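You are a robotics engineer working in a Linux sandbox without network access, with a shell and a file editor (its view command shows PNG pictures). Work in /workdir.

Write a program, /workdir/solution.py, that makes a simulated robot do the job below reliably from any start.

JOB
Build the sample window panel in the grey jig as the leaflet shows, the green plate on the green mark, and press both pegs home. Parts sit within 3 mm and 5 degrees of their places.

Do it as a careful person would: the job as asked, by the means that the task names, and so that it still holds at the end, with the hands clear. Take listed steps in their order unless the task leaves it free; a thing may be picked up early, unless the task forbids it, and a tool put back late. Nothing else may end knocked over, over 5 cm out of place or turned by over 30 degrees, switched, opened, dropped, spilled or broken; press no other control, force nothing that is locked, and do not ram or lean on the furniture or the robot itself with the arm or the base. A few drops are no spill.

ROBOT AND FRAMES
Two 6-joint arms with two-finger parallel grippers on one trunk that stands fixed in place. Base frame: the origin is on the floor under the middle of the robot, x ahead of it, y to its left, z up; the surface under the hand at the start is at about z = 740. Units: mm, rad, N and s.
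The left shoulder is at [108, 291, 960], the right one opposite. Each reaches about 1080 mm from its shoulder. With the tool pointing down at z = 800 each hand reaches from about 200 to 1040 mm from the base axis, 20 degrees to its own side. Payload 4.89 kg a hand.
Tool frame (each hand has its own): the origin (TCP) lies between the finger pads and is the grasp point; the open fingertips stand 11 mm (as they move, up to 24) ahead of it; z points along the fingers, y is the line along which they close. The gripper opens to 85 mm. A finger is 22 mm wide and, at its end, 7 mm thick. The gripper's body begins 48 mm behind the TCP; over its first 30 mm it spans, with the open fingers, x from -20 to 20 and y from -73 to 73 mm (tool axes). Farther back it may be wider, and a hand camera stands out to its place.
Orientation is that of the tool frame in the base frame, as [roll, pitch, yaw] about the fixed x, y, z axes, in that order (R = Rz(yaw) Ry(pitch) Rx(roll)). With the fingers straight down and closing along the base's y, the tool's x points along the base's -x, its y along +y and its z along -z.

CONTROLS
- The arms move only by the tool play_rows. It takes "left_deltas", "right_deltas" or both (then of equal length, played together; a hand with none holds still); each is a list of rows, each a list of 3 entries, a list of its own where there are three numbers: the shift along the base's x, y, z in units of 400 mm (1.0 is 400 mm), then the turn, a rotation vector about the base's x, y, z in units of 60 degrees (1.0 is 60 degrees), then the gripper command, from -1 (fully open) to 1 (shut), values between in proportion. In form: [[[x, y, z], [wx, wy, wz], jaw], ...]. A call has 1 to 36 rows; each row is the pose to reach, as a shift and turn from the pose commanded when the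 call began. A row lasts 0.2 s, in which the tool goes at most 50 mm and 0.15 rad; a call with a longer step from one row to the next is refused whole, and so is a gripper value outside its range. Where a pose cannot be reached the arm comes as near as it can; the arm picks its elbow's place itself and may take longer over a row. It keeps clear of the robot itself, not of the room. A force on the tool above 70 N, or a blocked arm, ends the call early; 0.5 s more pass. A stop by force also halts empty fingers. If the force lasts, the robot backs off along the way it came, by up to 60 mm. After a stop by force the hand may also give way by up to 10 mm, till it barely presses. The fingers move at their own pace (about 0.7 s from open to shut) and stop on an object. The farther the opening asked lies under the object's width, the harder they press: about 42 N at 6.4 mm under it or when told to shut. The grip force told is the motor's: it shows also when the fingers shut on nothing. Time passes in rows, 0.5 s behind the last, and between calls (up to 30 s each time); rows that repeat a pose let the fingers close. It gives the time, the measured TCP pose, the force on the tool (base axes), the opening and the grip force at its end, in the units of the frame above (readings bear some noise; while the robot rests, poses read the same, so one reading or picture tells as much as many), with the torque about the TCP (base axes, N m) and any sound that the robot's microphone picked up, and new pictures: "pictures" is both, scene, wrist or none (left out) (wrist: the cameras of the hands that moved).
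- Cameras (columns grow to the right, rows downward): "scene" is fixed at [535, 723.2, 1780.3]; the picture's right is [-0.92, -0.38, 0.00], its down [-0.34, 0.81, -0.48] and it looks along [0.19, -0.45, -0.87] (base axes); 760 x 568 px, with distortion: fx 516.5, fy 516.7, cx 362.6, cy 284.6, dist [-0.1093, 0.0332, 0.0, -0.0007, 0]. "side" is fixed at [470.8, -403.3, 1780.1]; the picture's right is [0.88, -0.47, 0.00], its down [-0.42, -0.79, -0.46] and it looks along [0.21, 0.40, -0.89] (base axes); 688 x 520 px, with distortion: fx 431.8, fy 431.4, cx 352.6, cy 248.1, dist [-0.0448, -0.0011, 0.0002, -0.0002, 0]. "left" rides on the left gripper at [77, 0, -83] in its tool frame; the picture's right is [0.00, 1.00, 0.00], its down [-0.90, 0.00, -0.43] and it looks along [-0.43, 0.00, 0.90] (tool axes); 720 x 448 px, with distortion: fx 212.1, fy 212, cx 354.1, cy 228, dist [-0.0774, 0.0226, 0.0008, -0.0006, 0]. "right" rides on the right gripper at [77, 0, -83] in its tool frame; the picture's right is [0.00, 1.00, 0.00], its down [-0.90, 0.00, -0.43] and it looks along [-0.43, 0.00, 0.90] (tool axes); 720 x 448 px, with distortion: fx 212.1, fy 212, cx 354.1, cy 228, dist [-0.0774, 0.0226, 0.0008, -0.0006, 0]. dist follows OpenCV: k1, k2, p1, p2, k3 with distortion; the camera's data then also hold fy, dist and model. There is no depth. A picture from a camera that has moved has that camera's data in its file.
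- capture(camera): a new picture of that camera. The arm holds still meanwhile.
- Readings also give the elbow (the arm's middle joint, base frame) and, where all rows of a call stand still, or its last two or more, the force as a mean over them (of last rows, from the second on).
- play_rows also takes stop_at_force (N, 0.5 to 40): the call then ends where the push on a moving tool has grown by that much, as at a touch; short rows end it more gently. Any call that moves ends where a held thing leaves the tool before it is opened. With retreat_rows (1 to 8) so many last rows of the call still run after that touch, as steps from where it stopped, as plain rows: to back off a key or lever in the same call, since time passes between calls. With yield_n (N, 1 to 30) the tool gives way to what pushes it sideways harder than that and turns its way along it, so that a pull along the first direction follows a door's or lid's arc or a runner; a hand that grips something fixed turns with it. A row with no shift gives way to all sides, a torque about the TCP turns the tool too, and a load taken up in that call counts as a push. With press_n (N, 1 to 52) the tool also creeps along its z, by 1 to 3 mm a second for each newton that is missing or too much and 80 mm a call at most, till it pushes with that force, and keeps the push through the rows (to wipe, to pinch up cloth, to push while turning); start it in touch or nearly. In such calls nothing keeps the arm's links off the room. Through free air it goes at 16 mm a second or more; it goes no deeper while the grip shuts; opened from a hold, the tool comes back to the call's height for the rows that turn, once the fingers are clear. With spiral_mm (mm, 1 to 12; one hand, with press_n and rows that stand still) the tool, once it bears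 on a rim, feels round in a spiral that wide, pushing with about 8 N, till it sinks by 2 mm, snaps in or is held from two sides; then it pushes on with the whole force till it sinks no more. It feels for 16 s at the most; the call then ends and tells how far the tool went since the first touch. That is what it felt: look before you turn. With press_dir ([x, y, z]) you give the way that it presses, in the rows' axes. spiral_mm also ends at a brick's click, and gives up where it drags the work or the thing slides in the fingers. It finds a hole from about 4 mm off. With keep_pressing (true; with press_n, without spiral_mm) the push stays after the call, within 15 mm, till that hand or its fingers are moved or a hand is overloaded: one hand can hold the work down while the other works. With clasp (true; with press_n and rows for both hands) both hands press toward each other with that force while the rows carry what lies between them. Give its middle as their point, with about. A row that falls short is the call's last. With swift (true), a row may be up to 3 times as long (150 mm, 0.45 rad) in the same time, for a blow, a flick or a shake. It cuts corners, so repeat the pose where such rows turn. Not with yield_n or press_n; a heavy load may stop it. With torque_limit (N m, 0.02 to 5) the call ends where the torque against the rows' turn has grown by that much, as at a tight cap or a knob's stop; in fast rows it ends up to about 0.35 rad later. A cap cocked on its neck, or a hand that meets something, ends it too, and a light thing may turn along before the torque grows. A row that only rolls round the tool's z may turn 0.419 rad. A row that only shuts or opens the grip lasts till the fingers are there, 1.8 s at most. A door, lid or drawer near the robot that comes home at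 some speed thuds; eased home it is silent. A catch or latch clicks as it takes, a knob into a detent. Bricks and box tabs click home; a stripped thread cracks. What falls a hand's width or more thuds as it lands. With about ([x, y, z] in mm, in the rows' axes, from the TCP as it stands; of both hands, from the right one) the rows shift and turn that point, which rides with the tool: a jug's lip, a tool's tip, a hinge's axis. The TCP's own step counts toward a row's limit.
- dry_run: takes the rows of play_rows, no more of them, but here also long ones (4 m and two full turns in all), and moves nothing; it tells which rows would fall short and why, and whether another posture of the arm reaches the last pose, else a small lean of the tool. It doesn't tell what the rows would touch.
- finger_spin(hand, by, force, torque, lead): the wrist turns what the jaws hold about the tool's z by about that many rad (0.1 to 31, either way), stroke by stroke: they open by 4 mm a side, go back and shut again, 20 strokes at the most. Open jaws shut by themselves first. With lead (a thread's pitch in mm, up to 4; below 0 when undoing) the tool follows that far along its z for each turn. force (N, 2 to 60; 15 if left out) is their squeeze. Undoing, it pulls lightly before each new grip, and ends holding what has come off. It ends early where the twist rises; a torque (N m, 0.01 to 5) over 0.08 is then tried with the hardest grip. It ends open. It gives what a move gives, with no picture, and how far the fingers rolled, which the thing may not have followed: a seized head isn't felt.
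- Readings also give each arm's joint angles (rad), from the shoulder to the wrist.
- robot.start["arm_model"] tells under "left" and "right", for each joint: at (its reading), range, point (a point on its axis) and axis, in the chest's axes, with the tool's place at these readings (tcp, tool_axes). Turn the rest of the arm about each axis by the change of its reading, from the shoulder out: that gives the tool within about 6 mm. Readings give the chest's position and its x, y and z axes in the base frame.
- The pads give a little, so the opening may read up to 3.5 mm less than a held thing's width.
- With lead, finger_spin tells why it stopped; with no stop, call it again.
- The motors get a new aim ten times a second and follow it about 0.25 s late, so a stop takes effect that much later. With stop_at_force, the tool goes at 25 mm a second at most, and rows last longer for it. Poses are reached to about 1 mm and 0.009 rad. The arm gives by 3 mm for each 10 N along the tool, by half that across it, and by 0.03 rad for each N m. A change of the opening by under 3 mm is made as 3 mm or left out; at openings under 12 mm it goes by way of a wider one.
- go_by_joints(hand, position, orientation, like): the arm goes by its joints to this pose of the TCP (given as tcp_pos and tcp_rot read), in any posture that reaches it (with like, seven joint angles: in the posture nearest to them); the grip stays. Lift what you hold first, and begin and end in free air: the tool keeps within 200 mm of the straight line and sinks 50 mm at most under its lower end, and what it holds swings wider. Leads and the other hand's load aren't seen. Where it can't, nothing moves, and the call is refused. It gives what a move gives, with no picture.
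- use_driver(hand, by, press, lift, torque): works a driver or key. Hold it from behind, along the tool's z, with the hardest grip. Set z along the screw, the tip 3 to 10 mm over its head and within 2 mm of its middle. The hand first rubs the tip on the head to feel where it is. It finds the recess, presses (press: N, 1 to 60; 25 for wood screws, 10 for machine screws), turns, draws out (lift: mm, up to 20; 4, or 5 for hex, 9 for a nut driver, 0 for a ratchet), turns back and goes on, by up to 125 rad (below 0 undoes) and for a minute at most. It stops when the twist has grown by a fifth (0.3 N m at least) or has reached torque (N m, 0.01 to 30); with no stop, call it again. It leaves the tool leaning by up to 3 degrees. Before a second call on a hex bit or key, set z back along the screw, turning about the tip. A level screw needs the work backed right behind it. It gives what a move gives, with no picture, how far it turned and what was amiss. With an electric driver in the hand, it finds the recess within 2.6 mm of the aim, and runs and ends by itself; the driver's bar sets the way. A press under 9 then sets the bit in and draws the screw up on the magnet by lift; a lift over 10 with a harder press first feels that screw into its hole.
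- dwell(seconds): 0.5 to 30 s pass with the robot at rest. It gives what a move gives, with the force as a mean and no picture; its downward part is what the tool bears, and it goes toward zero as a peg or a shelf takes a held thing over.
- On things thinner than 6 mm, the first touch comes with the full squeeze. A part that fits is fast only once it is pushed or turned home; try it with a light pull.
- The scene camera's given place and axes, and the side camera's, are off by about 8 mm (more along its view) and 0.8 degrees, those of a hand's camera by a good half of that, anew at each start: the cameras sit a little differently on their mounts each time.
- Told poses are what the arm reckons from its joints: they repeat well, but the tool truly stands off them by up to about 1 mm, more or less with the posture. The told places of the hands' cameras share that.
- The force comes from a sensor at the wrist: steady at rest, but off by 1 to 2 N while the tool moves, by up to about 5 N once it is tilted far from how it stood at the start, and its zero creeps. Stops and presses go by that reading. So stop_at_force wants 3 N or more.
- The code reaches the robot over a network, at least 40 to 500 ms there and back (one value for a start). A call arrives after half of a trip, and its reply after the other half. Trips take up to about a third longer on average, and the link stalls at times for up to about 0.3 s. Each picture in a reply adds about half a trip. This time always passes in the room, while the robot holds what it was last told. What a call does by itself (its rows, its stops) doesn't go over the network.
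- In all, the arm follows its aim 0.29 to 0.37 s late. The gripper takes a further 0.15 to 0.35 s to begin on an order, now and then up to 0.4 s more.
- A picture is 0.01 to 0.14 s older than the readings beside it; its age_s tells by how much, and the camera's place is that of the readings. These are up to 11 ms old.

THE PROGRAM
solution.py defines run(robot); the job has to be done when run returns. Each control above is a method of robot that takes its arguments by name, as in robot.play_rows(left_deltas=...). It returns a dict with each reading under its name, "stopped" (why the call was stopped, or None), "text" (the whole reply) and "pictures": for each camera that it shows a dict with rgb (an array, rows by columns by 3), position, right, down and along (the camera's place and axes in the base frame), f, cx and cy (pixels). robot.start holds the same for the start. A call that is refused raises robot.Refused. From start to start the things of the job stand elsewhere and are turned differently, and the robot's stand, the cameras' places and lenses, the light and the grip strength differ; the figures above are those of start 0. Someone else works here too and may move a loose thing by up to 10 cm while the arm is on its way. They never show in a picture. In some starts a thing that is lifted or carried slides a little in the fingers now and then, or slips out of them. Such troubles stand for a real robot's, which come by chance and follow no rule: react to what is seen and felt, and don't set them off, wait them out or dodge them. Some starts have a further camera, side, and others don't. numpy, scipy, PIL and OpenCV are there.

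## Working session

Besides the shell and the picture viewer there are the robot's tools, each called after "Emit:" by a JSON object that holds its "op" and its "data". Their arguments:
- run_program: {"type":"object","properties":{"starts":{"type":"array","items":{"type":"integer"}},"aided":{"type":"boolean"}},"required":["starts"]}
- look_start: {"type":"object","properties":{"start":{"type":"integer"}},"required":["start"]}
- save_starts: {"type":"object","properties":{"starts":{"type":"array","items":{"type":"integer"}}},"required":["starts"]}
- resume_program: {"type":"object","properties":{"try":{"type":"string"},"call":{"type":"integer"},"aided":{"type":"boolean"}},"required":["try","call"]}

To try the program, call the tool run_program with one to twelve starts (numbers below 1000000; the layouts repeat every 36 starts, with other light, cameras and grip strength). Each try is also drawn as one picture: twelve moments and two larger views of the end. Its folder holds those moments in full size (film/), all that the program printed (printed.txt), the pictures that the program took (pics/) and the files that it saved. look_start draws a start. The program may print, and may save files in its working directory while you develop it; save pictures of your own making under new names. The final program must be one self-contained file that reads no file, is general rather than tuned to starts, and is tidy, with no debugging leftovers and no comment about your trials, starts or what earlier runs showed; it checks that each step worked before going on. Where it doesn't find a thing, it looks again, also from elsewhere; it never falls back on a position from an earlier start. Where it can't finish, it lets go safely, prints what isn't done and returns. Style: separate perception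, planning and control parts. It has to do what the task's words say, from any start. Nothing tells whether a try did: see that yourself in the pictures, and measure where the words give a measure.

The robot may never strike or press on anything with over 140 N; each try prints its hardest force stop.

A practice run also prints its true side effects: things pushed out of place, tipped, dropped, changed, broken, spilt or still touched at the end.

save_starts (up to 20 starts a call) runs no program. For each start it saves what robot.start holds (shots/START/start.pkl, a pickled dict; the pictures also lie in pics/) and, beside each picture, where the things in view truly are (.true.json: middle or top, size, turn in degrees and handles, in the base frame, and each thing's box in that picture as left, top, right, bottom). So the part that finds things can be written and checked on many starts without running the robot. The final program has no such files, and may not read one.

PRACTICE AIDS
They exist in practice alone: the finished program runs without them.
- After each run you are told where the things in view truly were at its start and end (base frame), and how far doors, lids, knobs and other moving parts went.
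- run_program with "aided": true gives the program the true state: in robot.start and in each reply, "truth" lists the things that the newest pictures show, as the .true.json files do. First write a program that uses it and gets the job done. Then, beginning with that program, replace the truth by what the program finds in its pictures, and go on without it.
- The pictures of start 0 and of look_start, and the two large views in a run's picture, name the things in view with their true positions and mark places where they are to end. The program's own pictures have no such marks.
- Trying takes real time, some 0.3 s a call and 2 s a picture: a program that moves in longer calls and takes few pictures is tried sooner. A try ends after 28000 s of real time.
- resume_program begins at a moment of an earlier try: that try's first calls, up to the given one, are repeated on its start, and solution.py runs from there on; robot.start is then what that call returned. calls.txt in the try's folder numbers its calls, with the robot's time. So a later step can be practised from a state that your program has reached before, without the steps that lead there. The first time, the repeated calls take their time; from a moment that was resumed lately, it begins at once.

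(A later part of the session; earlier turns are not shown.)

```bash
cd /workdir; cat src/a_geometry.py src/b_models.py
```

```text
"""Builds the sample window panel in its jig: plates, studs, trimmers, insulation, board and pegs.

Parts of this file: geometry and models, perception, planning, control, and the job itself.
Lengths are in mm, angles in rad, poses are 4 x 4 matrices in the base frame unless said otherwise.
"""
import copy
import functools
import itertools
from collections import namedtuple

import cv2
import numpy as np
from scipy.spatial.transform import Rotation

# ======================================================================================
# Geometry
# ======================================================================================

X, Y, Z = np.eye(3)
DOWN = np.diag([-1.0, 1.0, -1.0])  # the tool pointing down, its camera toward the robot
rad = np.radians
norm = np.linalg.norm


def expm(vector):
    return Rotation.from_rotvec(vector).as_matrix()


def logm(matrix):
    return Rotation.from_matrix(matrix[:3, :3]).as_rotvec()


def pose(position=(0, 0, 0), rotation=np.eye(3)):
    """One pose, or a stack of them from stacks of positions or rotations."""
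    count = np.broadcast_shapes(np.shape(position)[:-1], np.shape(rotation)[:-2])
    out = np.tile(np.eye(4), (*count, 1, 1))
    out[..., :3, :3], out[..., :3, 3] = rotation, position
    return out


def flat_pose(x, y, z, yaw=0.0):
    return pose((x, y, z), expm(Z * yaw))


def inv(T):
    return pose(-T[:3, 3] @ T[:3, :3], T[:3, :3].T)


def apply(T, points):
    return np.asarray(points, float) @ T[:3, :3].T + T[:3, 3]


def shifted(T, offset):
    return pose(T[:3, 3] + offset, T[:3, :3])


def nudged(T, step):
    """T shifted by step[:3] and turned about its own origin by the rotation vector step[3:]."""
    return pose(T[:3, 3] + step[:3], expm(step[3:]) @ T[:3, :3])


def difference(T, reference):
    """The step that nudges reference onto T."""
    return np.r_[T[:3, 3] - reference[:3, 3], logm(T[:3, :3] @ reference[:3, :3].T)]


def yaw_of(T):
    return np.arctan2(T[1, 0], T[0, 0])


def wrap(angle):
    return (angle + np.pi) % (2 * np.pi) - np.pi


def unit(vector):
    return vector / np.maximum(norm(vector, axis=-1, keepdims=True), 1e-9)


def turn_between(a, b):
    """The shortest rotation vector that takes direction a to direction b."""
    axis = np.cross(a, b)
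    return unit(axis) * np.arctan2(norm(axis), a @ b)


def grid(*ticks):
    """All combinations of the ticks, one in a row."""
    return np.stack(np.meshgrid(*ticks), -1).reshape(-1, len(ticks))


def box(x, y, z):
    """An axis-aligned box from three (low, high) ranges, as its two extreme corners."""
    return np.sort(np.array([x, y, z], float), axis=1).T


def box_distance(boxes, points):
    """Signed distance of each point to the nearest of the boxes."""
    gaps = np.maximum(boxes[:, None, 0] - points, points - boxes[:, None, 1])
    return (norm(np.maximum(gaps, 0), axis=2) + np.minimum(gaps.max(2), 0)).min(0)


def surface_points(boxes, spacing):
    """Points on the faces of the boxes, at most spacing apart."""
    clouds = []
    for low, high in boxes:
        points = grid(*[np.linspace(a, b, int(np.ceil((b - a) / spacing)) + 1) for a, b in zip(low, high)])
        clouds.append(points[((points == low) | (points == high)).any(1)])
    return np.concatenate(clouds)


def sight_blocked(boxes, eye, points):
    """Which of the points are hidden from the eye by one of the boxes."""
    rays = points - eye
    scale = 1 / np.where(np.abs(rays) < 1e-9, 1e-9, rays)
    hidden = np.zeros(len(points), bool)
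    for low, high in boxes:
        a, b = (low - eye) * scale, (high - eye) * scale
        enter, leave = np.minimum(a, b).max(1), np.maximum(a, b).min(1)
        hidden |= (enter < leave) & (enter < 1) & (leave > 0)
    return hidden


# ======================================================================================
# Models of the things (each in its own frame: origin in the middle, x along it, z up)
# ======================================================================================

TIMBER_WIDTH, TIMBER_HEIGHT = 38.0, 63.0
NOTCH_WIDTH, NOTCH_DEPTH = 39.2, 8.0
PLATE_AT, STUD_AT, TRIMMER_AT, BAY_AT = 161.0, 81.0, 75.0, 118.0  # from the panel's middle
JIG_THICKNESS, POCKET_DEPTH, BOARD_THICKNESS = 18.0, 24.0, 9.0
PEG_HEAD, PEG_SHANK = 12.0, 29.0  # their lengths
PEG_HEAD_RADIUS, PEG_SHANK_RADIUS, PEG_TIP_RADIUS = 10.5, 6.0, 4.75
PEG_LYING = pose((0, 0, 8.9), expm(Y * rad(10)))  # how a peg lies over a point of a level surface


class Shape:
    """The visible edges of a thing, as closely spaced samples, and its bulk, as boxes."""

    def __init__(self, size, boxes):
        self.size = np.array(size, float)
        self.boxes = np.array(boxes, float).reshape(-1, 2, 3)
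        self.hull = np.array([[self.boxes[:, 0].min(0), self.boxes[:, 1].max(0)]])
        self.opaque = self.boxes + np.array([[0.15], [-0.15]])  # what surely hides its own far edges
        self.samples = np.zeros((0, 4, 3))  # point, tangent, normals of the two faces that meet
        self.tags = np.zeros(0, "U8")

    def bulk(self):
        return surface_points(self.hull, 22)

    def add_edge(self, a, b, face, other_face, tag, spacing=4.0, margin=1.5):
        a, b = np.array(a, float), np.array(b, float)
        length, tangent = norm(b - a), unit(b - a)
        count = max(2, int(length / spacing))
        for s in np.linspace(margin, length - margin, count):
            self._add([a + tangent * s, tangent, face, other_face], tag)

    def add_outline(self, corners, z, face, tag, walls=True, **options):
        """A closed outline at height z, with the material on its left."""
        for a, b in zip(corners, np.roll(corners, -1, axis=0)):
            wall = np.cross(unit(np.r_[np.subtract(b, a), 0]), Z) if walls else face
            self.add_edge([*a, z], [*b, z], face, wall, tag, **options)

    def add_hole(self, x, y, z, radius):
        for angle in np.linspace(0, 2 * np.pi, 16, endpoint=False):
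            out = np.array([np.cos(angle), np.sin(angle), 0])
            self._add([np.array([x, y, z]) + radius * out, np.cross(out, Z), Z, -out], "hole")

    def _add(self, sample, tag):
        self.samples = np.concatenate([self.samples, [sample]])
        self.tags = np.append(self.tags, tag)

    def edges_from(self, eye):
        """Points, tangents and tags of the edges that face an eye (given in the shape's frame)."""
        points, tangents, face, other_face = self.samples.transpose(1, 0, 2)
        sight = unit(eye - points)
        first, second = (face * sight).sum(1), (other_face * sight).sum(1)
        shown = np.maximum(first, second) > 0.08
        return points[shown], tangents[shown], self.tags[shown]


class PegShape(Shape):
    """A peg with its tip toward +x. Being round, it has an outline that depends on where it is seen from."""

    def __init__(self):
        self.end = (PEG_HEAD + PEG_SHANK) / 2
        self.neck = PEG_HEAD - self.end
        self.barrels = (-self.end, self.neck, PEG_HEAD_RADIUS), (self.neck, self.end, PEG_SHANK_RADIUS)
        super().__init__((2 * self.end, 2 * PEG_HEAD_RADIUS, 2 * PEG_HEAD_RADIUS),
                         [box((a, b), (-r, r), (-r, r)) for a, b, r in self.barrels])
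        self.opaque = self.boxes * [1, 0.68, 0.68]

    def edges_from(self, eye):
        toward = unit(eye * [0, 1, 1])
        aside = np.cross(X, toward)
        edges = [(X * x + s * r * aside, X) for a, b, r in self.barrels for x in np.arange(a + 2, b - 1, 2.0) for s in (-1, 1)]
        for x, r, facing in ((-self.end, PEG_HEAD_RADIUS, -1), (self.neck, PEG_HEAD_RADIUS, 1), (self.end, PEG_TIP_RADIUS, 1)):
            half = toward * (-1 if (eye[0] - x) * facing > 0 else 1)
            for angle in np.linspace(-1.2, 1.2, int(r)):
                out = half * np.cos(angle) + aside * np.sin(angle)
                if x != self.neck or abs(r * np.sin(angle)) > PEG_SHANK_RADIUS + 0.5:
                    edges.append((X * x + r * out, np.cross(X, out)))
        return *np.array(edges).transpose(1, 0, 2), np.full(len(edges), "top")


def rectangle(x, y):
    return np.array([(x[0], y[0]), (x[1], y[0]), (x[1], y[1]), (x[0], y[1])], float)


def beam_shape(length, width, height, notch_at=None, bevel=0.9):
    """A beam with eased edges; with notch_at it has two notches in its +y face, that far from its middle."""
    x, y, z = length / 2, width / 2, height / 2
    floor = y - NOTCH_DEPTH
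    outline, boxes = [(-x, -y), (x, -y), (x, y)], [box((-x, x), (-y, y), (-z, z))]
    if notch_at:
        inner, outer = notch_at - NOTCH_WIDTH / 2, notch_at + NOTCH_WIDTH / 2
        outline += [(outer, y), (outer, floor), (inner, floor), (inner, y),
                    (-inner, y), (-inner, floor), (-outer, floor), (-outer, y)]
        boxes = [box((-x, x), (-y, floor), (-z, z))]
        boxes += [box(span, (-y, y), (-z, z)) for span in ((-x, -outer), (-inner, inner), (outer, x))]
    outline = np.array(outline + [(-x, y)])
    shape = Shape((length, width, height), boxes)
    shape.add_outline(outline, z - bevel, Z, "top")
    shape.add_outline(outline, bevel - z, -Z, "bottom")
    for before, corner, after in zip(np.roll(outline, 1, 0), outline, np.roll(outline, -1, 0)):
        a, b = unit(np.r_[corner - before, 0]), unit(np.r_[after - corner, 0])
        if np.cross(a, b)[2] > 0:
            shape.add_edge([*corner, -z], [*corner, z], np.cross(a, Z), np.cross(b, Z), "upright", margin=4.0)
    return shape


def plate_shape():
    shape = beam_shape(240.0, TIMBER_WIDTH, TIMBER_HEIGHT, STUD_AT)
    shape.add_hole(0, 0, TIMBER_HEIGHT / 2, 6.0)
    return shape


def board_shape():
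    x, y, z, window_x, window_y = 180.0, 100.0, BOARD_THICKNESS / 2, 55.5, 61.5
    boxes = [box((s * window_x, s * x), (-y, y), (-z, z)) for s in (-1, 1)]
    boxes += [box((-x, x), (s * window_y, s * y), (-z, z)) for s in (-1, 1)]
    shape = Shape((2 * x, 2 * y, 2 * z), boxes)
    shape.add_outline(rectangle((-x, x), (-y, y)), z, Z, "top", spacing=6.0)
    shape.add_outline(rectangle((-window_x, window_x), (-window_y, window_y))[::-1], z, Z, "top")
    for s in (-1, 1):
        shape.add_hole(s * PLATE_AT, 0, z, 6.3)
    return shape


def jig_shape():
    """The jig; its origin is on its floor, and its +y end bears the green mark."""
    boxes = [box((-139, 139), (-199, 199), (-JIG_THICKNESS, 0))]
    for sx in (-1, 1):
        for sy in (-1, 1):
            boxes += [box((sx * 120.5, sx * 136), (sy * 127, sy * 196), (0, POCKET_DEPTH)),
                      box((sx * 87, sx * 136), (sy * 180.5, sy * 196), (0, POCKET_DEPTH)),
                      box((sx * 103, sx * 136), (sy * 127, sy * 141.5), (0, POCKET_DEPTH))]
    shape = Shape((278, 398, 0), boxes)
    for s in (-1, 1):
        shape.add_edge((s * 139, -120, 0), (s * 139, 120, 0), Z, Z, "rim", spacing=6.0)
        shape.add_outline(rectangle((-134.7, -115.7), (s * 60 - 25.3, s * 60 + 25.3)), 0, Z, "label", walls=False)
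    shape.add_outline(rectangle((-99.8, 99.5), (142.0, 178.8)), 0, Z, "mark", walls=False)
    shape.add_outline(rectangle((-100.1, 100.2), (-180.0, -142.7)), 0, Z, "mark", walls=False)
    return shape


def leaflet_shape():
    """The room that the leaflet and its pallet take up behind the jig, in the jig's frame."""
    steps = [box((258 + 0.7 * (z - 32), 600), (-225, 225), (z, z + 15)) for z in range(32, 300, 15)]
    return Shape((342, 450, 330), [box((258, 600), (-240, 240), (-JIG_THICKNESS, 32))] + steps)


def finger_tip(opening):
    """How far the fingertips stand ahead of the TCP."""
    return np.sqrt(57.5 ** 2 - (opening / 2 - 5.5) ** 2) - 33.0


def gripper_boxes(opening):
    """The bulk of the fingers, their links and the palm, in the tool frame."""
    tip, y = finger_tip(opening), opening / 2
    boxes = [box((-32, 32), (-42, 42), (-140, -72)), box((-20, 20), (-45, 45), (-80, -50))]
    for s in (-1, 1):
        boxes += [box((-11, 11), (s * y, s * (y + 8)), (tip - 38, tip)),
                  box((-8, 8), (s * y, s * (y + 13)), (tip - 38, tip - 17)),
                  box((-18, 18), (s * y, s * (y + 15)), (tip - 55, tip - 37)),
                  box((-14, 14), (s * y, s * (y + 32)), (-90, tip - 44)),
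                  box((-20, 20), (s * (y / 2 + 2), s * (y + 15)), (-90, tip - 50))]
    return np.array(boxes)


@functools.lru_cache(maxsize=None)
def hand_bulk(opening):
    """Points on the surface of the whole hand, with its camera, in the tool frame."""
    fittings = [box((64, 104), (-15, 15), (-116, -75)), box((32, 70), (-6, 6), (-135, -98)),
                box((-58, -30), (-20, 20), (-122, -72))]
    return np.concatenate([surface_points(gripper_boxes(opening)[2:], 11), surface_points(fittings, 20),
                           surface_points(gripper_boxes(opening)[:2], 20)])


PLATE = plate_shape()
STUD = beam_shape(298.6, TIMBER_WIDTH, TIMBER_HEIGHT, TRIMMER_AT)
TRIMMER = beam_shape(139.0, TIMBER_WIDTH, TIMBER_HEIGHT)
BLOCK = beam_shape(122.0, 46.0, 61.0, bevel=1.8)
BOARD = board_shape()
PEG = PegShape()
STAND = beam_shape(100.0, 40.0, 28.0)
JIG = jig_shape()
LEAFLET = leaflet_shape()


class Body:
    """A shape at a pose."""

    def __init__(self, shape, T):
        self.shape, self.T = shape, T
```

```bash
cd /workdir; cat src/c_vision.py src/d_search.py
```

```text
# ======================================================================================
# Perception: pictures, and fitting the models' edges to them
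# ======================================================================================

class Mount:
    """How a camera truly sits relative to the place told for it, how its arm's poses are off, and its colour cast."""

    def __init__(self):
        self.T, self.arm_error = np.eye(4), np.eye(4)
        self.balance = np.ones(3, np.float32)


class View:
    """A hand camera's picture. It knows the tool's pose, and the boxes in the tool frame that block its sight."""

    def __init__(self, picture, mount, told_tool, blinkers):
        self.image = cv2.GaussianBlur(np.asarray(picture["rgb"], np.float32), (0, 0), 0.6)
        u, _, vt = np.linalg.svd(np.array([picture["right"], picture["down"], picture["along"]], float).T)
        self.told = pose(picture["position"], u @ vt)
        self.focal = np.array([picture["f"], picture.get("fy", picture["f"])], float)
        self.centre = np.array([picture["cx"], picture["cy"]], float)
        self.dist = np.array(picture.get("dist", np.zeros(5)), float)
        self.mount, self.told_tool, self.blinkers = mount, told_tool, blinkers

    @property
    def T(self):
        return self.mount.arm_error @ self.told @ self.mount.T

    @property
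    def eye(self):
        return self.T[:3, 3]

    def lens(self, local):
        """Pixels of points given in the camera's frame; far off the picture for those behind it."""
        depth = np.maximum(local[..., 2], 1e-3)
        x, y = np.clip(local[..., 0] / depth, -4, 4), np.clip(local[..., 1] / depth, -4, 4)
        k1, k2, p1, p2, k3 = self.dist
        r2 = x * x + y * y
        gain = 1 + r2 * (k1 + r2 * (k2 + r2 * k3))
        bent = np.stack([x * gain + 2 * p1 * x * y + p2 * (r2 + 2 * x * x),
                         y * gain + 2 * p2 * x * y + p1 * (r2 + 2 * y * y)], -1)
        return bent * self.focal + self.centre

    def project(self, points):
        return self.lens(apply(inv(self.T), points))

    def colours(self, pixels, interpolation=cv2.INTER_LINEAR):
        """Colours at a two-dimensional array of pixels."""
        return cv2.remap(self.image, pixels.astype(np.float32), None, interpolation, borderMode=cv2.BORDER_REPLICATE)

    def clear_of_gripper(self):
        """A mask of the pixels that show the room."""
        mask = np.zeros(self.image.shape[:2], np.uint8)
        mask[3:-3, 3:-3] = 1
        steps = grid(*[np.linspace(0, 1, 3)] * 3)
        for low, high in self.blinkers + np.array([[-1.0], [1.0]]):
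            pixels = self.project(apply(self.mount.arm_error @ self.told_tool, low + steps * (high - low)))
            cv2.fillConvexPoly(mask, cv2.convexHull(np.clip(pixels, -9e3, 9e3).astype(np.int32)), 0)
        return cv2.erode(mask, np.ones((5, 5), np.uint8))

    def shows(self, pixels):
        """Which pixels lie in the picture and are not covered by the gripper."""
        if getattr(self, "_mask_for", None) is not self.mount.T:
            self._mask, self._mask_for = self.clear_of_gripper(), self.mount.T
        return self._mask[self.cells(pixels)] > 0

    def cells(self, pixels):
        """The rows and columns nearest to pixels."""
        return tuple(np.clip(np.rint(pixels[..., 1 - i]), 0, self.image.shape[i] - 1).astype(int) for i in (0, 1))


def visible_edges(body, view, others=(), tags=None):
    """The edge samples of a body, in its own frame, that this view should show."""
    eye = apply(inv(body.T), view.eye)
    points, tangents, names = body.shape.edges_from(eye)
    world = apply(body.T, points)
    keep = view.shows(view.project(world))
    if tags:
        keep &= np.isin(names, tags)
    lifted = points + unit(eye - points) * 2.0
    keep &= ~sight_blocked(body.shape.opaque, eye, lifted)
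    for other in others:
        if other is not body and norm(other.T[:3, 3] - body.T[:3, 3]) < 600:
            local = inv(other.T)
            margin = np.array([[-2.0, -2.0, 0.5], [2.0, 2.0, 0.5]]) * (other.shape is not JIG)
            boxes = other.shape.boxes[other.shape is JIG:] + margin
            keep &= ~sight_blocked(boxes, apply(local, view.eye), apply(local, world))
    return points[keep], tangents[keep], names[keep]


def edge_profiles(view, points, tangents, reach):
    """Pixels and picture normals of edge samples, and the colour contrast along those normals."""
    pixels = view.project(points)
    along = unit(view.project(points + tangents * 0.5) - pixels)
    normals = along[:, ::-1] * [1, -1]
    offsets = np.arange(-reach - 1.5, reach + 1.6, 0.5)
    lines = pixels[:, None] + normals[:, None] * offsets[:, None]
    colours = sum(view.colours(lines + along[:, None] * s, cv2.INTER_CUBIC) for s in (-1, 0, 1)) / 3
    contrast = norm(colours[:, 4:] - colours[:, :-4], axis=2) * view.shows(lines[:, 2:-2])
    return pixels, normals, offsets[2:-2], contrast


def match_edges(body, view, reach, others=(), tags=None):
    """Finds each visible edge sample in the picture, within reach pixels of where it is expected."""
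    points, tangents, names = visible_edges(body, view, others, tags)
    if not len(points):
        return None
    pixels, normals, offsets, contrast = edge_profiles(view, apply(body.T, points),
                                                       tangents @ body.T[:3, :3].T, reach)
    before, middle, after = contrast[:, :-2], contrast[:, 1:-1], contrast[:, 2:]
    peaks = (middle > before) & (middle >= after) & (before > 0) & (after > 0)
    liking = np.sqrt(middle) * peaks * np.exp(-0.5 * (offsets[1:-1] / reach) ** 2)
    best = (np.arange(len(points)), liking.argmax(1))
    a, b, c = before[best], middle[best], after[best]
    offset = offsets[1:-1][best[1]] + 0.25 * (a - c) / np.minimum(a - 2 * b + c, -1e-6)
    weight = np.clip((b - 8) / 32, 0, 1) * peaks[best]
    return dict(view=view, points=points, tangents=tangents, tags=names, normals=normals, weight=weight,
                pixels=pixels + normals * np.where(weight > 0, offset, 0)[:, None])


def edge_errors(body, match):
    """Pixel errors of matched edges, with their slopes by the body's pose and the camera's mount."""
    view = match["view"]
    world = apply(body.T, match["points"])
    local = apply(inv(view.T), world)
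    pixels = view.lens(local)
    errors = ((pixels - match["pixels"]) * match["normals"]).sum(1)
    slope = np.stack([((view.lens(local + axis * 0.01) - pixels) * match["normals"]).sum(1) * 100
                      for axis in np.eye(3)], 1)
    in_base = slope @ view.T[:3, :3].T
    return errors, np.c_[in_base, np.cross(world - body.T[:3, 3], in_base), -slope, -np.cross(local, slope)]


def fit_pose(body, views, doubt, reaches=(6, 3, 2), others=(), tags=None, mount=None):
    """Moves the body till its edges lie on those in the views, and tells what share of them do.

    doubt holds how far its present pose may be off, as three shifts and three turns in level axes along it.
    Other bodies may hide it. A mount that is given is adjusted along with the pose.
    """
    prior = body.T
    mount_doubt = [5, 5, 10, 0.01, 0.01, 0.01] if mount else np.full(6, 1e-9)
    axes = np.eye(12)
    axes[:3, :3] = axes[3:6, 3:6] = expm(Z * yaw_of(prior))
    stiffness = axes @ np.diag(1 / np.r_[doubt, mount_doubt] ** 2) @ axes.T
    share = 0.0
    for reach in reaches:
        matches = list(filter(None, (match_edges(body, view, reach, others, tags) for view in views)))
        if sum(len(match["points"]) for match in matches) < 10:
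            return 0.0
        weights = np.concatenate([match["weight"] for match in matches])
        for scale in (reach / 2, reach / 3, reach / 4, reach / 4):
            errors, slopes = map(np.concatenate, zip(*(edge_errors(body, match) for match in matches)))
            trust = weights / (1 + (errors / scale) ** 2) ** 2
            drift = np.r_[difference(body.T, prior), difference(mount.T, np.eye(4)) if mount else np.zeros(6)]
            step = -np.linalg.solve(slopes.T @ (slopes * trust[:, None]) + stiffness,
                                    slopes.T @ (errors * trust) + stiffness @ drift)
            body.T = nudged(body.T, step[:6])
            if mount:
                mount.T = mount.T @ pose(step[6:9], expm(step[9:]))
        share = float(np.mean((np.abs(errors) < 1.0) & (weights > 0.15)))
    return share


class EdgeMap:
    """How near each pixel of a view lies to an edge, for each of eight directions. Rates many poses at once."""

    def __init__(self, view, tolerance):
        across, down = (cv2.Sobel(view.image, cv2.CV_32F, *order) / 4 for order in ((1, 0), (0, 1)))
        xx, xy, yy = (across * across).sum(2), (across * down).sum(2), (down * down).sum(2)
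        angle = np.arctan2(2 * xy, xx - yy) / 2
        strength = np.sqrt((xx + yy + np.hypot(xx - yy, 2 * xy)) / 2)
        slopes = [(strength * part(angle)).astype(np.int16) for part in (np.cos, np.sin)]
        self.view, self.nearness = view, np.zeros((8, *angle.shape), np.float32)
        for least in (14, 40):
            edges = cv2.Canny(*slopes, least * 0.7, least, L2gradient=True) > 0
            for k in range(8):
                alike = edges & (np.abs(wrap(2 * angle - k * np.pi / 4)) < 0.7)
                distance = cv2.distanceTransform((~alike).astype(np.uint8), cv2.DIST_L2, 3)
                self.nearness[k] += np.clip(1 - distance / tolerance, 0, 1) / 2

    def support(self, samples, poses):
        """For each pose and edge sample, how well the picture bears it out; NaN where it cannot show."""
        points, tangents, face, other_face = samples.transpose(1, 0, 2)
        in_camera = inv(self.view.T) @ poses
        turns, places = in_camera[:, :3, :3], in_camera[:, None, :3, 3]
        sight = -places @ turns - points
        facing = np.maximum((sight * face).sum(2), (sight * other_face).sum(2)) > 0
        local = points @ turns.transpose(0, 2, 1) + places
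        pixels = self.view.lens(local)
        along = self.view.lens(local + tangents @ turns.transpose(0, 2, 1)) - pixels
        direction = np.rint(np.arctan2(along[..., 0], -along[..., 1]) * 8 / np.pi).astype(int) % 8
        row, column = self.view.cells(pixels)
        return np.where(facing & self.view.shows(pixels), self.nearness[direction, row, column], np.nan)


def best_apart(poses, scores, shape, count, apart):
    """The best-scoring poses of a shape whose corners lie at least that far apart."""
    corners = grid(*shape.hull[0].T) @ poses[:, :3, :3].transpose(0, 2, 1) + poses[:, None, :3, 3]
    scores, chosen = scores.copy(), []
    while len(chosen) < count and scores.max() > -np.inf:
        chosen.append(poses[scores.argmax()])
        scores[norm(corners - corners[scores.argmax()], axis=2).max(1) < apart] = -np.inf
    return chosen


def swung(T, pads, x, z, swing):
    """A pose after sliding along the pads' x and z, and swinging about the line along which they close."""
    slide = np.stack(np.broadcast_arrays(x, 0, z), -1)
    return pads @ pose(slide, expm(Y * np.asarray(swing)[..., None])) @ inv(pads) @ T


class Grain:
    """The pattern on the top face of a part as it was when gripped. It shows how the part moves between the pads."""

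    def __init__(self, part, view, pads):
        middle = apply(inv(part.T), pads[:3, 3])
        xs, ys = middle[0] + np.arange(-110, 110, 1.0), middle[1] + np.arange(-17, 17, 0.4)
        self.points = np.stack(np.broadcast_arrays(xs[:, None], ys, part.shape.size[2] / 2), -1)
        on_face = box_distance(part.shape.boxes, self.points.reshape(-1, 3) - Z * 2) < -1.5
        mask = on_face.reshape(len(xs), -1) & view.shows(view.project(apply(part.T, self.points)))
        self.shape, self.mask = part.shape, cv2.erode(mask.astype(np.float32), np.ones((3, 3)))
        self.pattern = self.read(view, part.T)
        self.slopes = np.stack([(self.read(view, swung(part.T, pads, *step)) - self.read(view, swung(part.T, pads, *-step)))
                                / (2 * step.sum()) for step in np.diag([0, 0.5, 0.008])[1:]], 1)

    def read(self, view, T):
        """The lengthwise lines on the face if the part is at T. Shadows are broader, and so are left out."""
        shade = np.log(view.colours(view.project(apply(T, self.points))).sum(-1) + 20)

        def smooth(across):
            return np.divide(*[cv2.GaussianBlur(v * self.mask, (0, 0), across, sigmaY=3) + 1e-6 for v in (shade, 1)])

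        lines = (smooth(0.8) - smooth(4))[self.mask > 0]
        return unit(np.tanh(lines / (2 * lines.std() + 1e-6)))

    def settle(self, view, T, pads):
        """How like the pattern the view is at the best pose near T, and that pose."""
        for _ in range(12):
            T = swung(T, pads, 0, *np.linalg.lstsq(self.slopes, self.pattern - self.read(view, T), rcond=None)[0])
        return self.read(view, T) @ self.pattern, T

    def follow(self, view, T, pads):
        """The pose of the part that was last known at T, or None. After a large change its edges give the lead."""
        likeness, best = self.settle(view, T, pads)
        if likeness < 0.9:
            poses = swung(T, pads, *grid(np.arange(-21, 22, 1.5), np.arange(-12, 17, 4), np.arange(-0.64, 0.65, 0.04)).T)
            support = EdgeMap(view, 5).support(self.shape.samples[self.shape.tags == "top"], poses)
            scores = np.nansum(support, 1) / (np.isfinite(support).sum(1) + 10)
            for guess in [best] + best_apart(poses, scores, self.shape, 6, 4):
                trial = Body(self.shape, guess)
                fit_pose(trial, [view], [3, 0.3, 2, 0.002, 0.04, 0.003], (4, 3, 2, 2), tags=("top",))
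                other_likeness, other = self.settle(view, trial.T, pads)
                if other_likeness > likeness + 0.02:
                    likeness, best = other_likeness, other
        return best if likeness > 0.55 else None

# ======================================================================================
# Perception: searching the bench
# ======================================================================================

JIG_GREY = np.array([0.945, 1.0, 1.055])


def colours_at(view, points):
    """Balanced colours that a view shows at a two-dimensional array of points; NaN where it shows none."""
    pixels = view.project(points)
    colours = view.colours(pixels) * view.mount.balance
    colours[~view.shows(pixels) | (unit(view.eye - points)[..., 2] < 0.5)] = np.nan
    return colours


def patch(body, x, y, z, count=7):
    """A grid of points on a body."""
    return apply(body.T, grid(np.linspace(*x, count), np.linspace(*y, count), [z]))[None]


def median_colour(views, points):
    colours = np.concatenate([colours_at(view, points).reshape(-1, 3) for view in views])
    colours = colours[np.isfinite(colours[:, 0])]
    return np.median(colours, axis=0) if len(colours) else np.zeros(3)


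def balance_colours(mount, views, jig):
    grey = median_colour(views, patch(jig, (-90, 90), (-110, 110), 0))
    mount.balance = (mount.balance * JIG_GREY * grey.mean() / grey).astype(np.float32)


def hues(colours):
    """How warm and how green colours are."""
    red, green, blue = np.moveaxis(colours, -1, 0)
    total = red + green + blue + 10
    return (red - blue) / total, (green - red) / total


def material_of(colour):
    warm, green = hues(colour)
    if green > 0.025:
        return "green" if warm > 0.02 else "paint"
    if warm > 0.15 and green < -0.07:
        return "brown"
    return "pine" if warm > 0.015 else "other"


def woodiness(colours):
    """Brightness, dimmed where the colour is too cool for wood or cork."""
    return colours.max(-1) * np.clip((hues(colours)[0] + 0.02) / 0.04, 0.3, 1)


def greenness(colours):
    return 600 * np.clip(hues(colours)[1], 0, 0.3)


def brownness(colours):
    return 600 * np.clip(hues(colours)[0] - 0.04, 0, 0.3)


def in_brown(view):
    """The view with only its brownness left, in which the shaded side of a peg stands out from a dark table."""
    tinted = copy.copy(view)
    tinted.image = np.repeat(brownness(view.image * view.mount.balance)[..., None] / 2, 3, axis=2)
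    return tinted


class PlaneMap:
    """What all views agree on in a level plane: each cell holds the lowest value that any of them shows."""

    def __init__(self, views, z, area, feature, known=(), cell=2.5):
        self.corner, self.cell, self.z = np.array([area[0][0], area[1][0]]), cell, z
        xs, ys = np.arange(*area[0], cell), np.arange(*area[1], cell)
        points = np.stack(np.broadcast_arrays(xs[:, None], ys[None, :], z), -1)
        self.values = np.full(points.shape[:2], np.nan, np.float32)
        for view in views:
            self.values = np.fmin(self.values, feature(colours_at(view, points)))
        for body in known:
            inside = box_distance(body.shape.boxes, apply(inv(body.T), points.reshape(-1, 3))) < 3
            self.values[inside.reshape(self.values.shape)] = 0

    def search(self, inside, outside, spacing, most, turn_step=rad(3)):
        """Poses at which all inside strips are high and all outside strips low, best first.

        Strips are (x range, y range) in the frame of the thing sought, which may be turned by half a turn.
        """
        strips = [grid(*[np.linspace(*span, int(np.clip(np.ptp(span) / 8, 2, 8))) for span in strip])
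                  for strip in inside + outside]
        starts, sizes = np.cumsum([0] + [len(s) for s in strips[:-1]]), np.array([len(s) for s in strips])
        samples = np.concatenate(strips)
        border = int(norm(samples, axis=1).max() / self.cell) + 2
        seen = np.pad(np.isfinite(self.values), border).astype(np.float32)
        values = np.pad(np.nan_to_num(self.values), border).astype(np.float32)
        solid = norm(samples[:starts[len(inside)]], axis=1).min() < 30
        likely = cv2.blur(values, (5, 5)) > 45 if solid else np.pad(np.ones(self.values.shape, bool), border)
        rows, columns = np.nonzero(likely & (seen > 0))
        if not solid:
            rows, columns = (v[(rows % 2 == 0) & (columns % 2 == 0)] for v in (rows, columns))
        centres = rows * values.shape[1] + columns
        best, best_yaw = np.zeros(len(centres)), np.zeros(len(centres))
        for yaw in np.arange(0, np.pi, turn_step):
            offsets = np.rint(samples @ expm(Z * yaw)[:2, :2].T / self.cell).astype(int) @ [values.shape[1], 1]
            cells = centres[:, None] + offsets
            counts = np.add.reduceat(seen.ravel()[cells], starts, axis=1)
            means = np.add.reduceat(values.ravel()[cells], starts, axis=1) / np.maximum(counts, 1)
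            high, low = means[:, :len(inside)], means[:, len(inside):]
            score = 0.7 * (high.min(1) - low.max(1)) + 0.3 * (high.mean(1) - low.mean(1))
            score = score / (high.mean(1) + 40) * ((counts / sizes).min(1) > 0.3)
            best, best_yaw = np.maximum(best, score), np.where(score > best, yaw, best_yaw)
        places = (np.c_[rows, columns] - border) * self.cell + self.corner
        found = []
        while len(found) < most and len(best) and best.max() > 0.08:
            i = best.argmax()
            found.append(flat_pose(*places[i], self.z, best_yaw[i]))
            best[norm(places - places[i], axis=1) < spacing] = 0
        return found

    def rectangles(self, length, width, most):
        """Poses of bright rectangles of this size."""
        x, y = length / 2, width / 2
        cuts = np.linspace(-x + 5, x - 5, 5)
        inside = [((a, b), (-y + 9, y - 9)) for a, b in zip(cuts, cuts[1:])]
        inside += [((-x + 5, x - 5), (s * (y - 6), s * (y - 4))) for s in (-1, 1)]
        inside += [((s * (x - 8), s * (x - 4)), (-y + 6, y - 6)) for s in (-1, 1)]
        outside = [((-x, x), (s * (y + 4), s * (y + 8))) for s in (-1, 1)]
        outside += [((s * (x + 4), s * (x + 9)), (-y + 4, y - 4)) for s in (-1, 1)]
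        return self.search(inside, outside, 30, most)

    def boards(self, most):
        inside = [((s * 70, s * 172), (-92, 92)) for s in (-1, 1)] + [((-60, 60), (s * 68, s * 93)) for s in (-1, 1)]
        outside = [((-170, 170), (s * 106, s * 112)) for s in (-1, 1)]
        outside += [((s * 186, s * 192), (-90, 90)) for s in (-1, 1)] + [((-48, 48), (-54, 54))]
        return self.search(inside, outside, 40, most)

    def pegs(self, most):
        inside = [((x - 5, x + 5), (-2.5, 2.5)) for x in (-11, 0, 11)]
        outside = [((-20, 20), (s * 15, s * 19)) for s in (-1, 1)] + [((s * 26, s * 30), (-8, 8)) for s in (-1, 1)]
        return self.search(inside, outside, 20, most, rad(10))


def find_jig(views, floor_z):
    """The jig as these views show it, or None."""
    plane = PlaneMap(views, floor_z, ((300, 1150), (-500, 700)), greenness)
    best, best_share = None, 0.45
    for mark in plane.rectangles(200, 37, 3):
        for yaw in (0, np.pi):
            jig = Body(JIG, mark @ flat_pose(0, 0, 0, yaw) @ pose((0, -PLATE_AT, 0)))
            share = fit_pose(jig, views, [20, 20, 20, 0.02, 0.02, 0.1], (12, 8, 5, 3, 2))
            if share > best_share and len(visible_edges(jig, views[-1])[0]) > 150:
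                best, best_share = jig, share
    return best


def calibrate(mount, views, jig):
    """Fits a hand camera's mount and the jig's pose to views of the jig from several sides."""
    share = fit_pose(jig, views, [10, 10, 10, 1e-4, 1e-4, 0.05], (14, 10, 6, 4, 2, 2), mount=mount)
    balance_colours(mount, views, jig)
    return share
```

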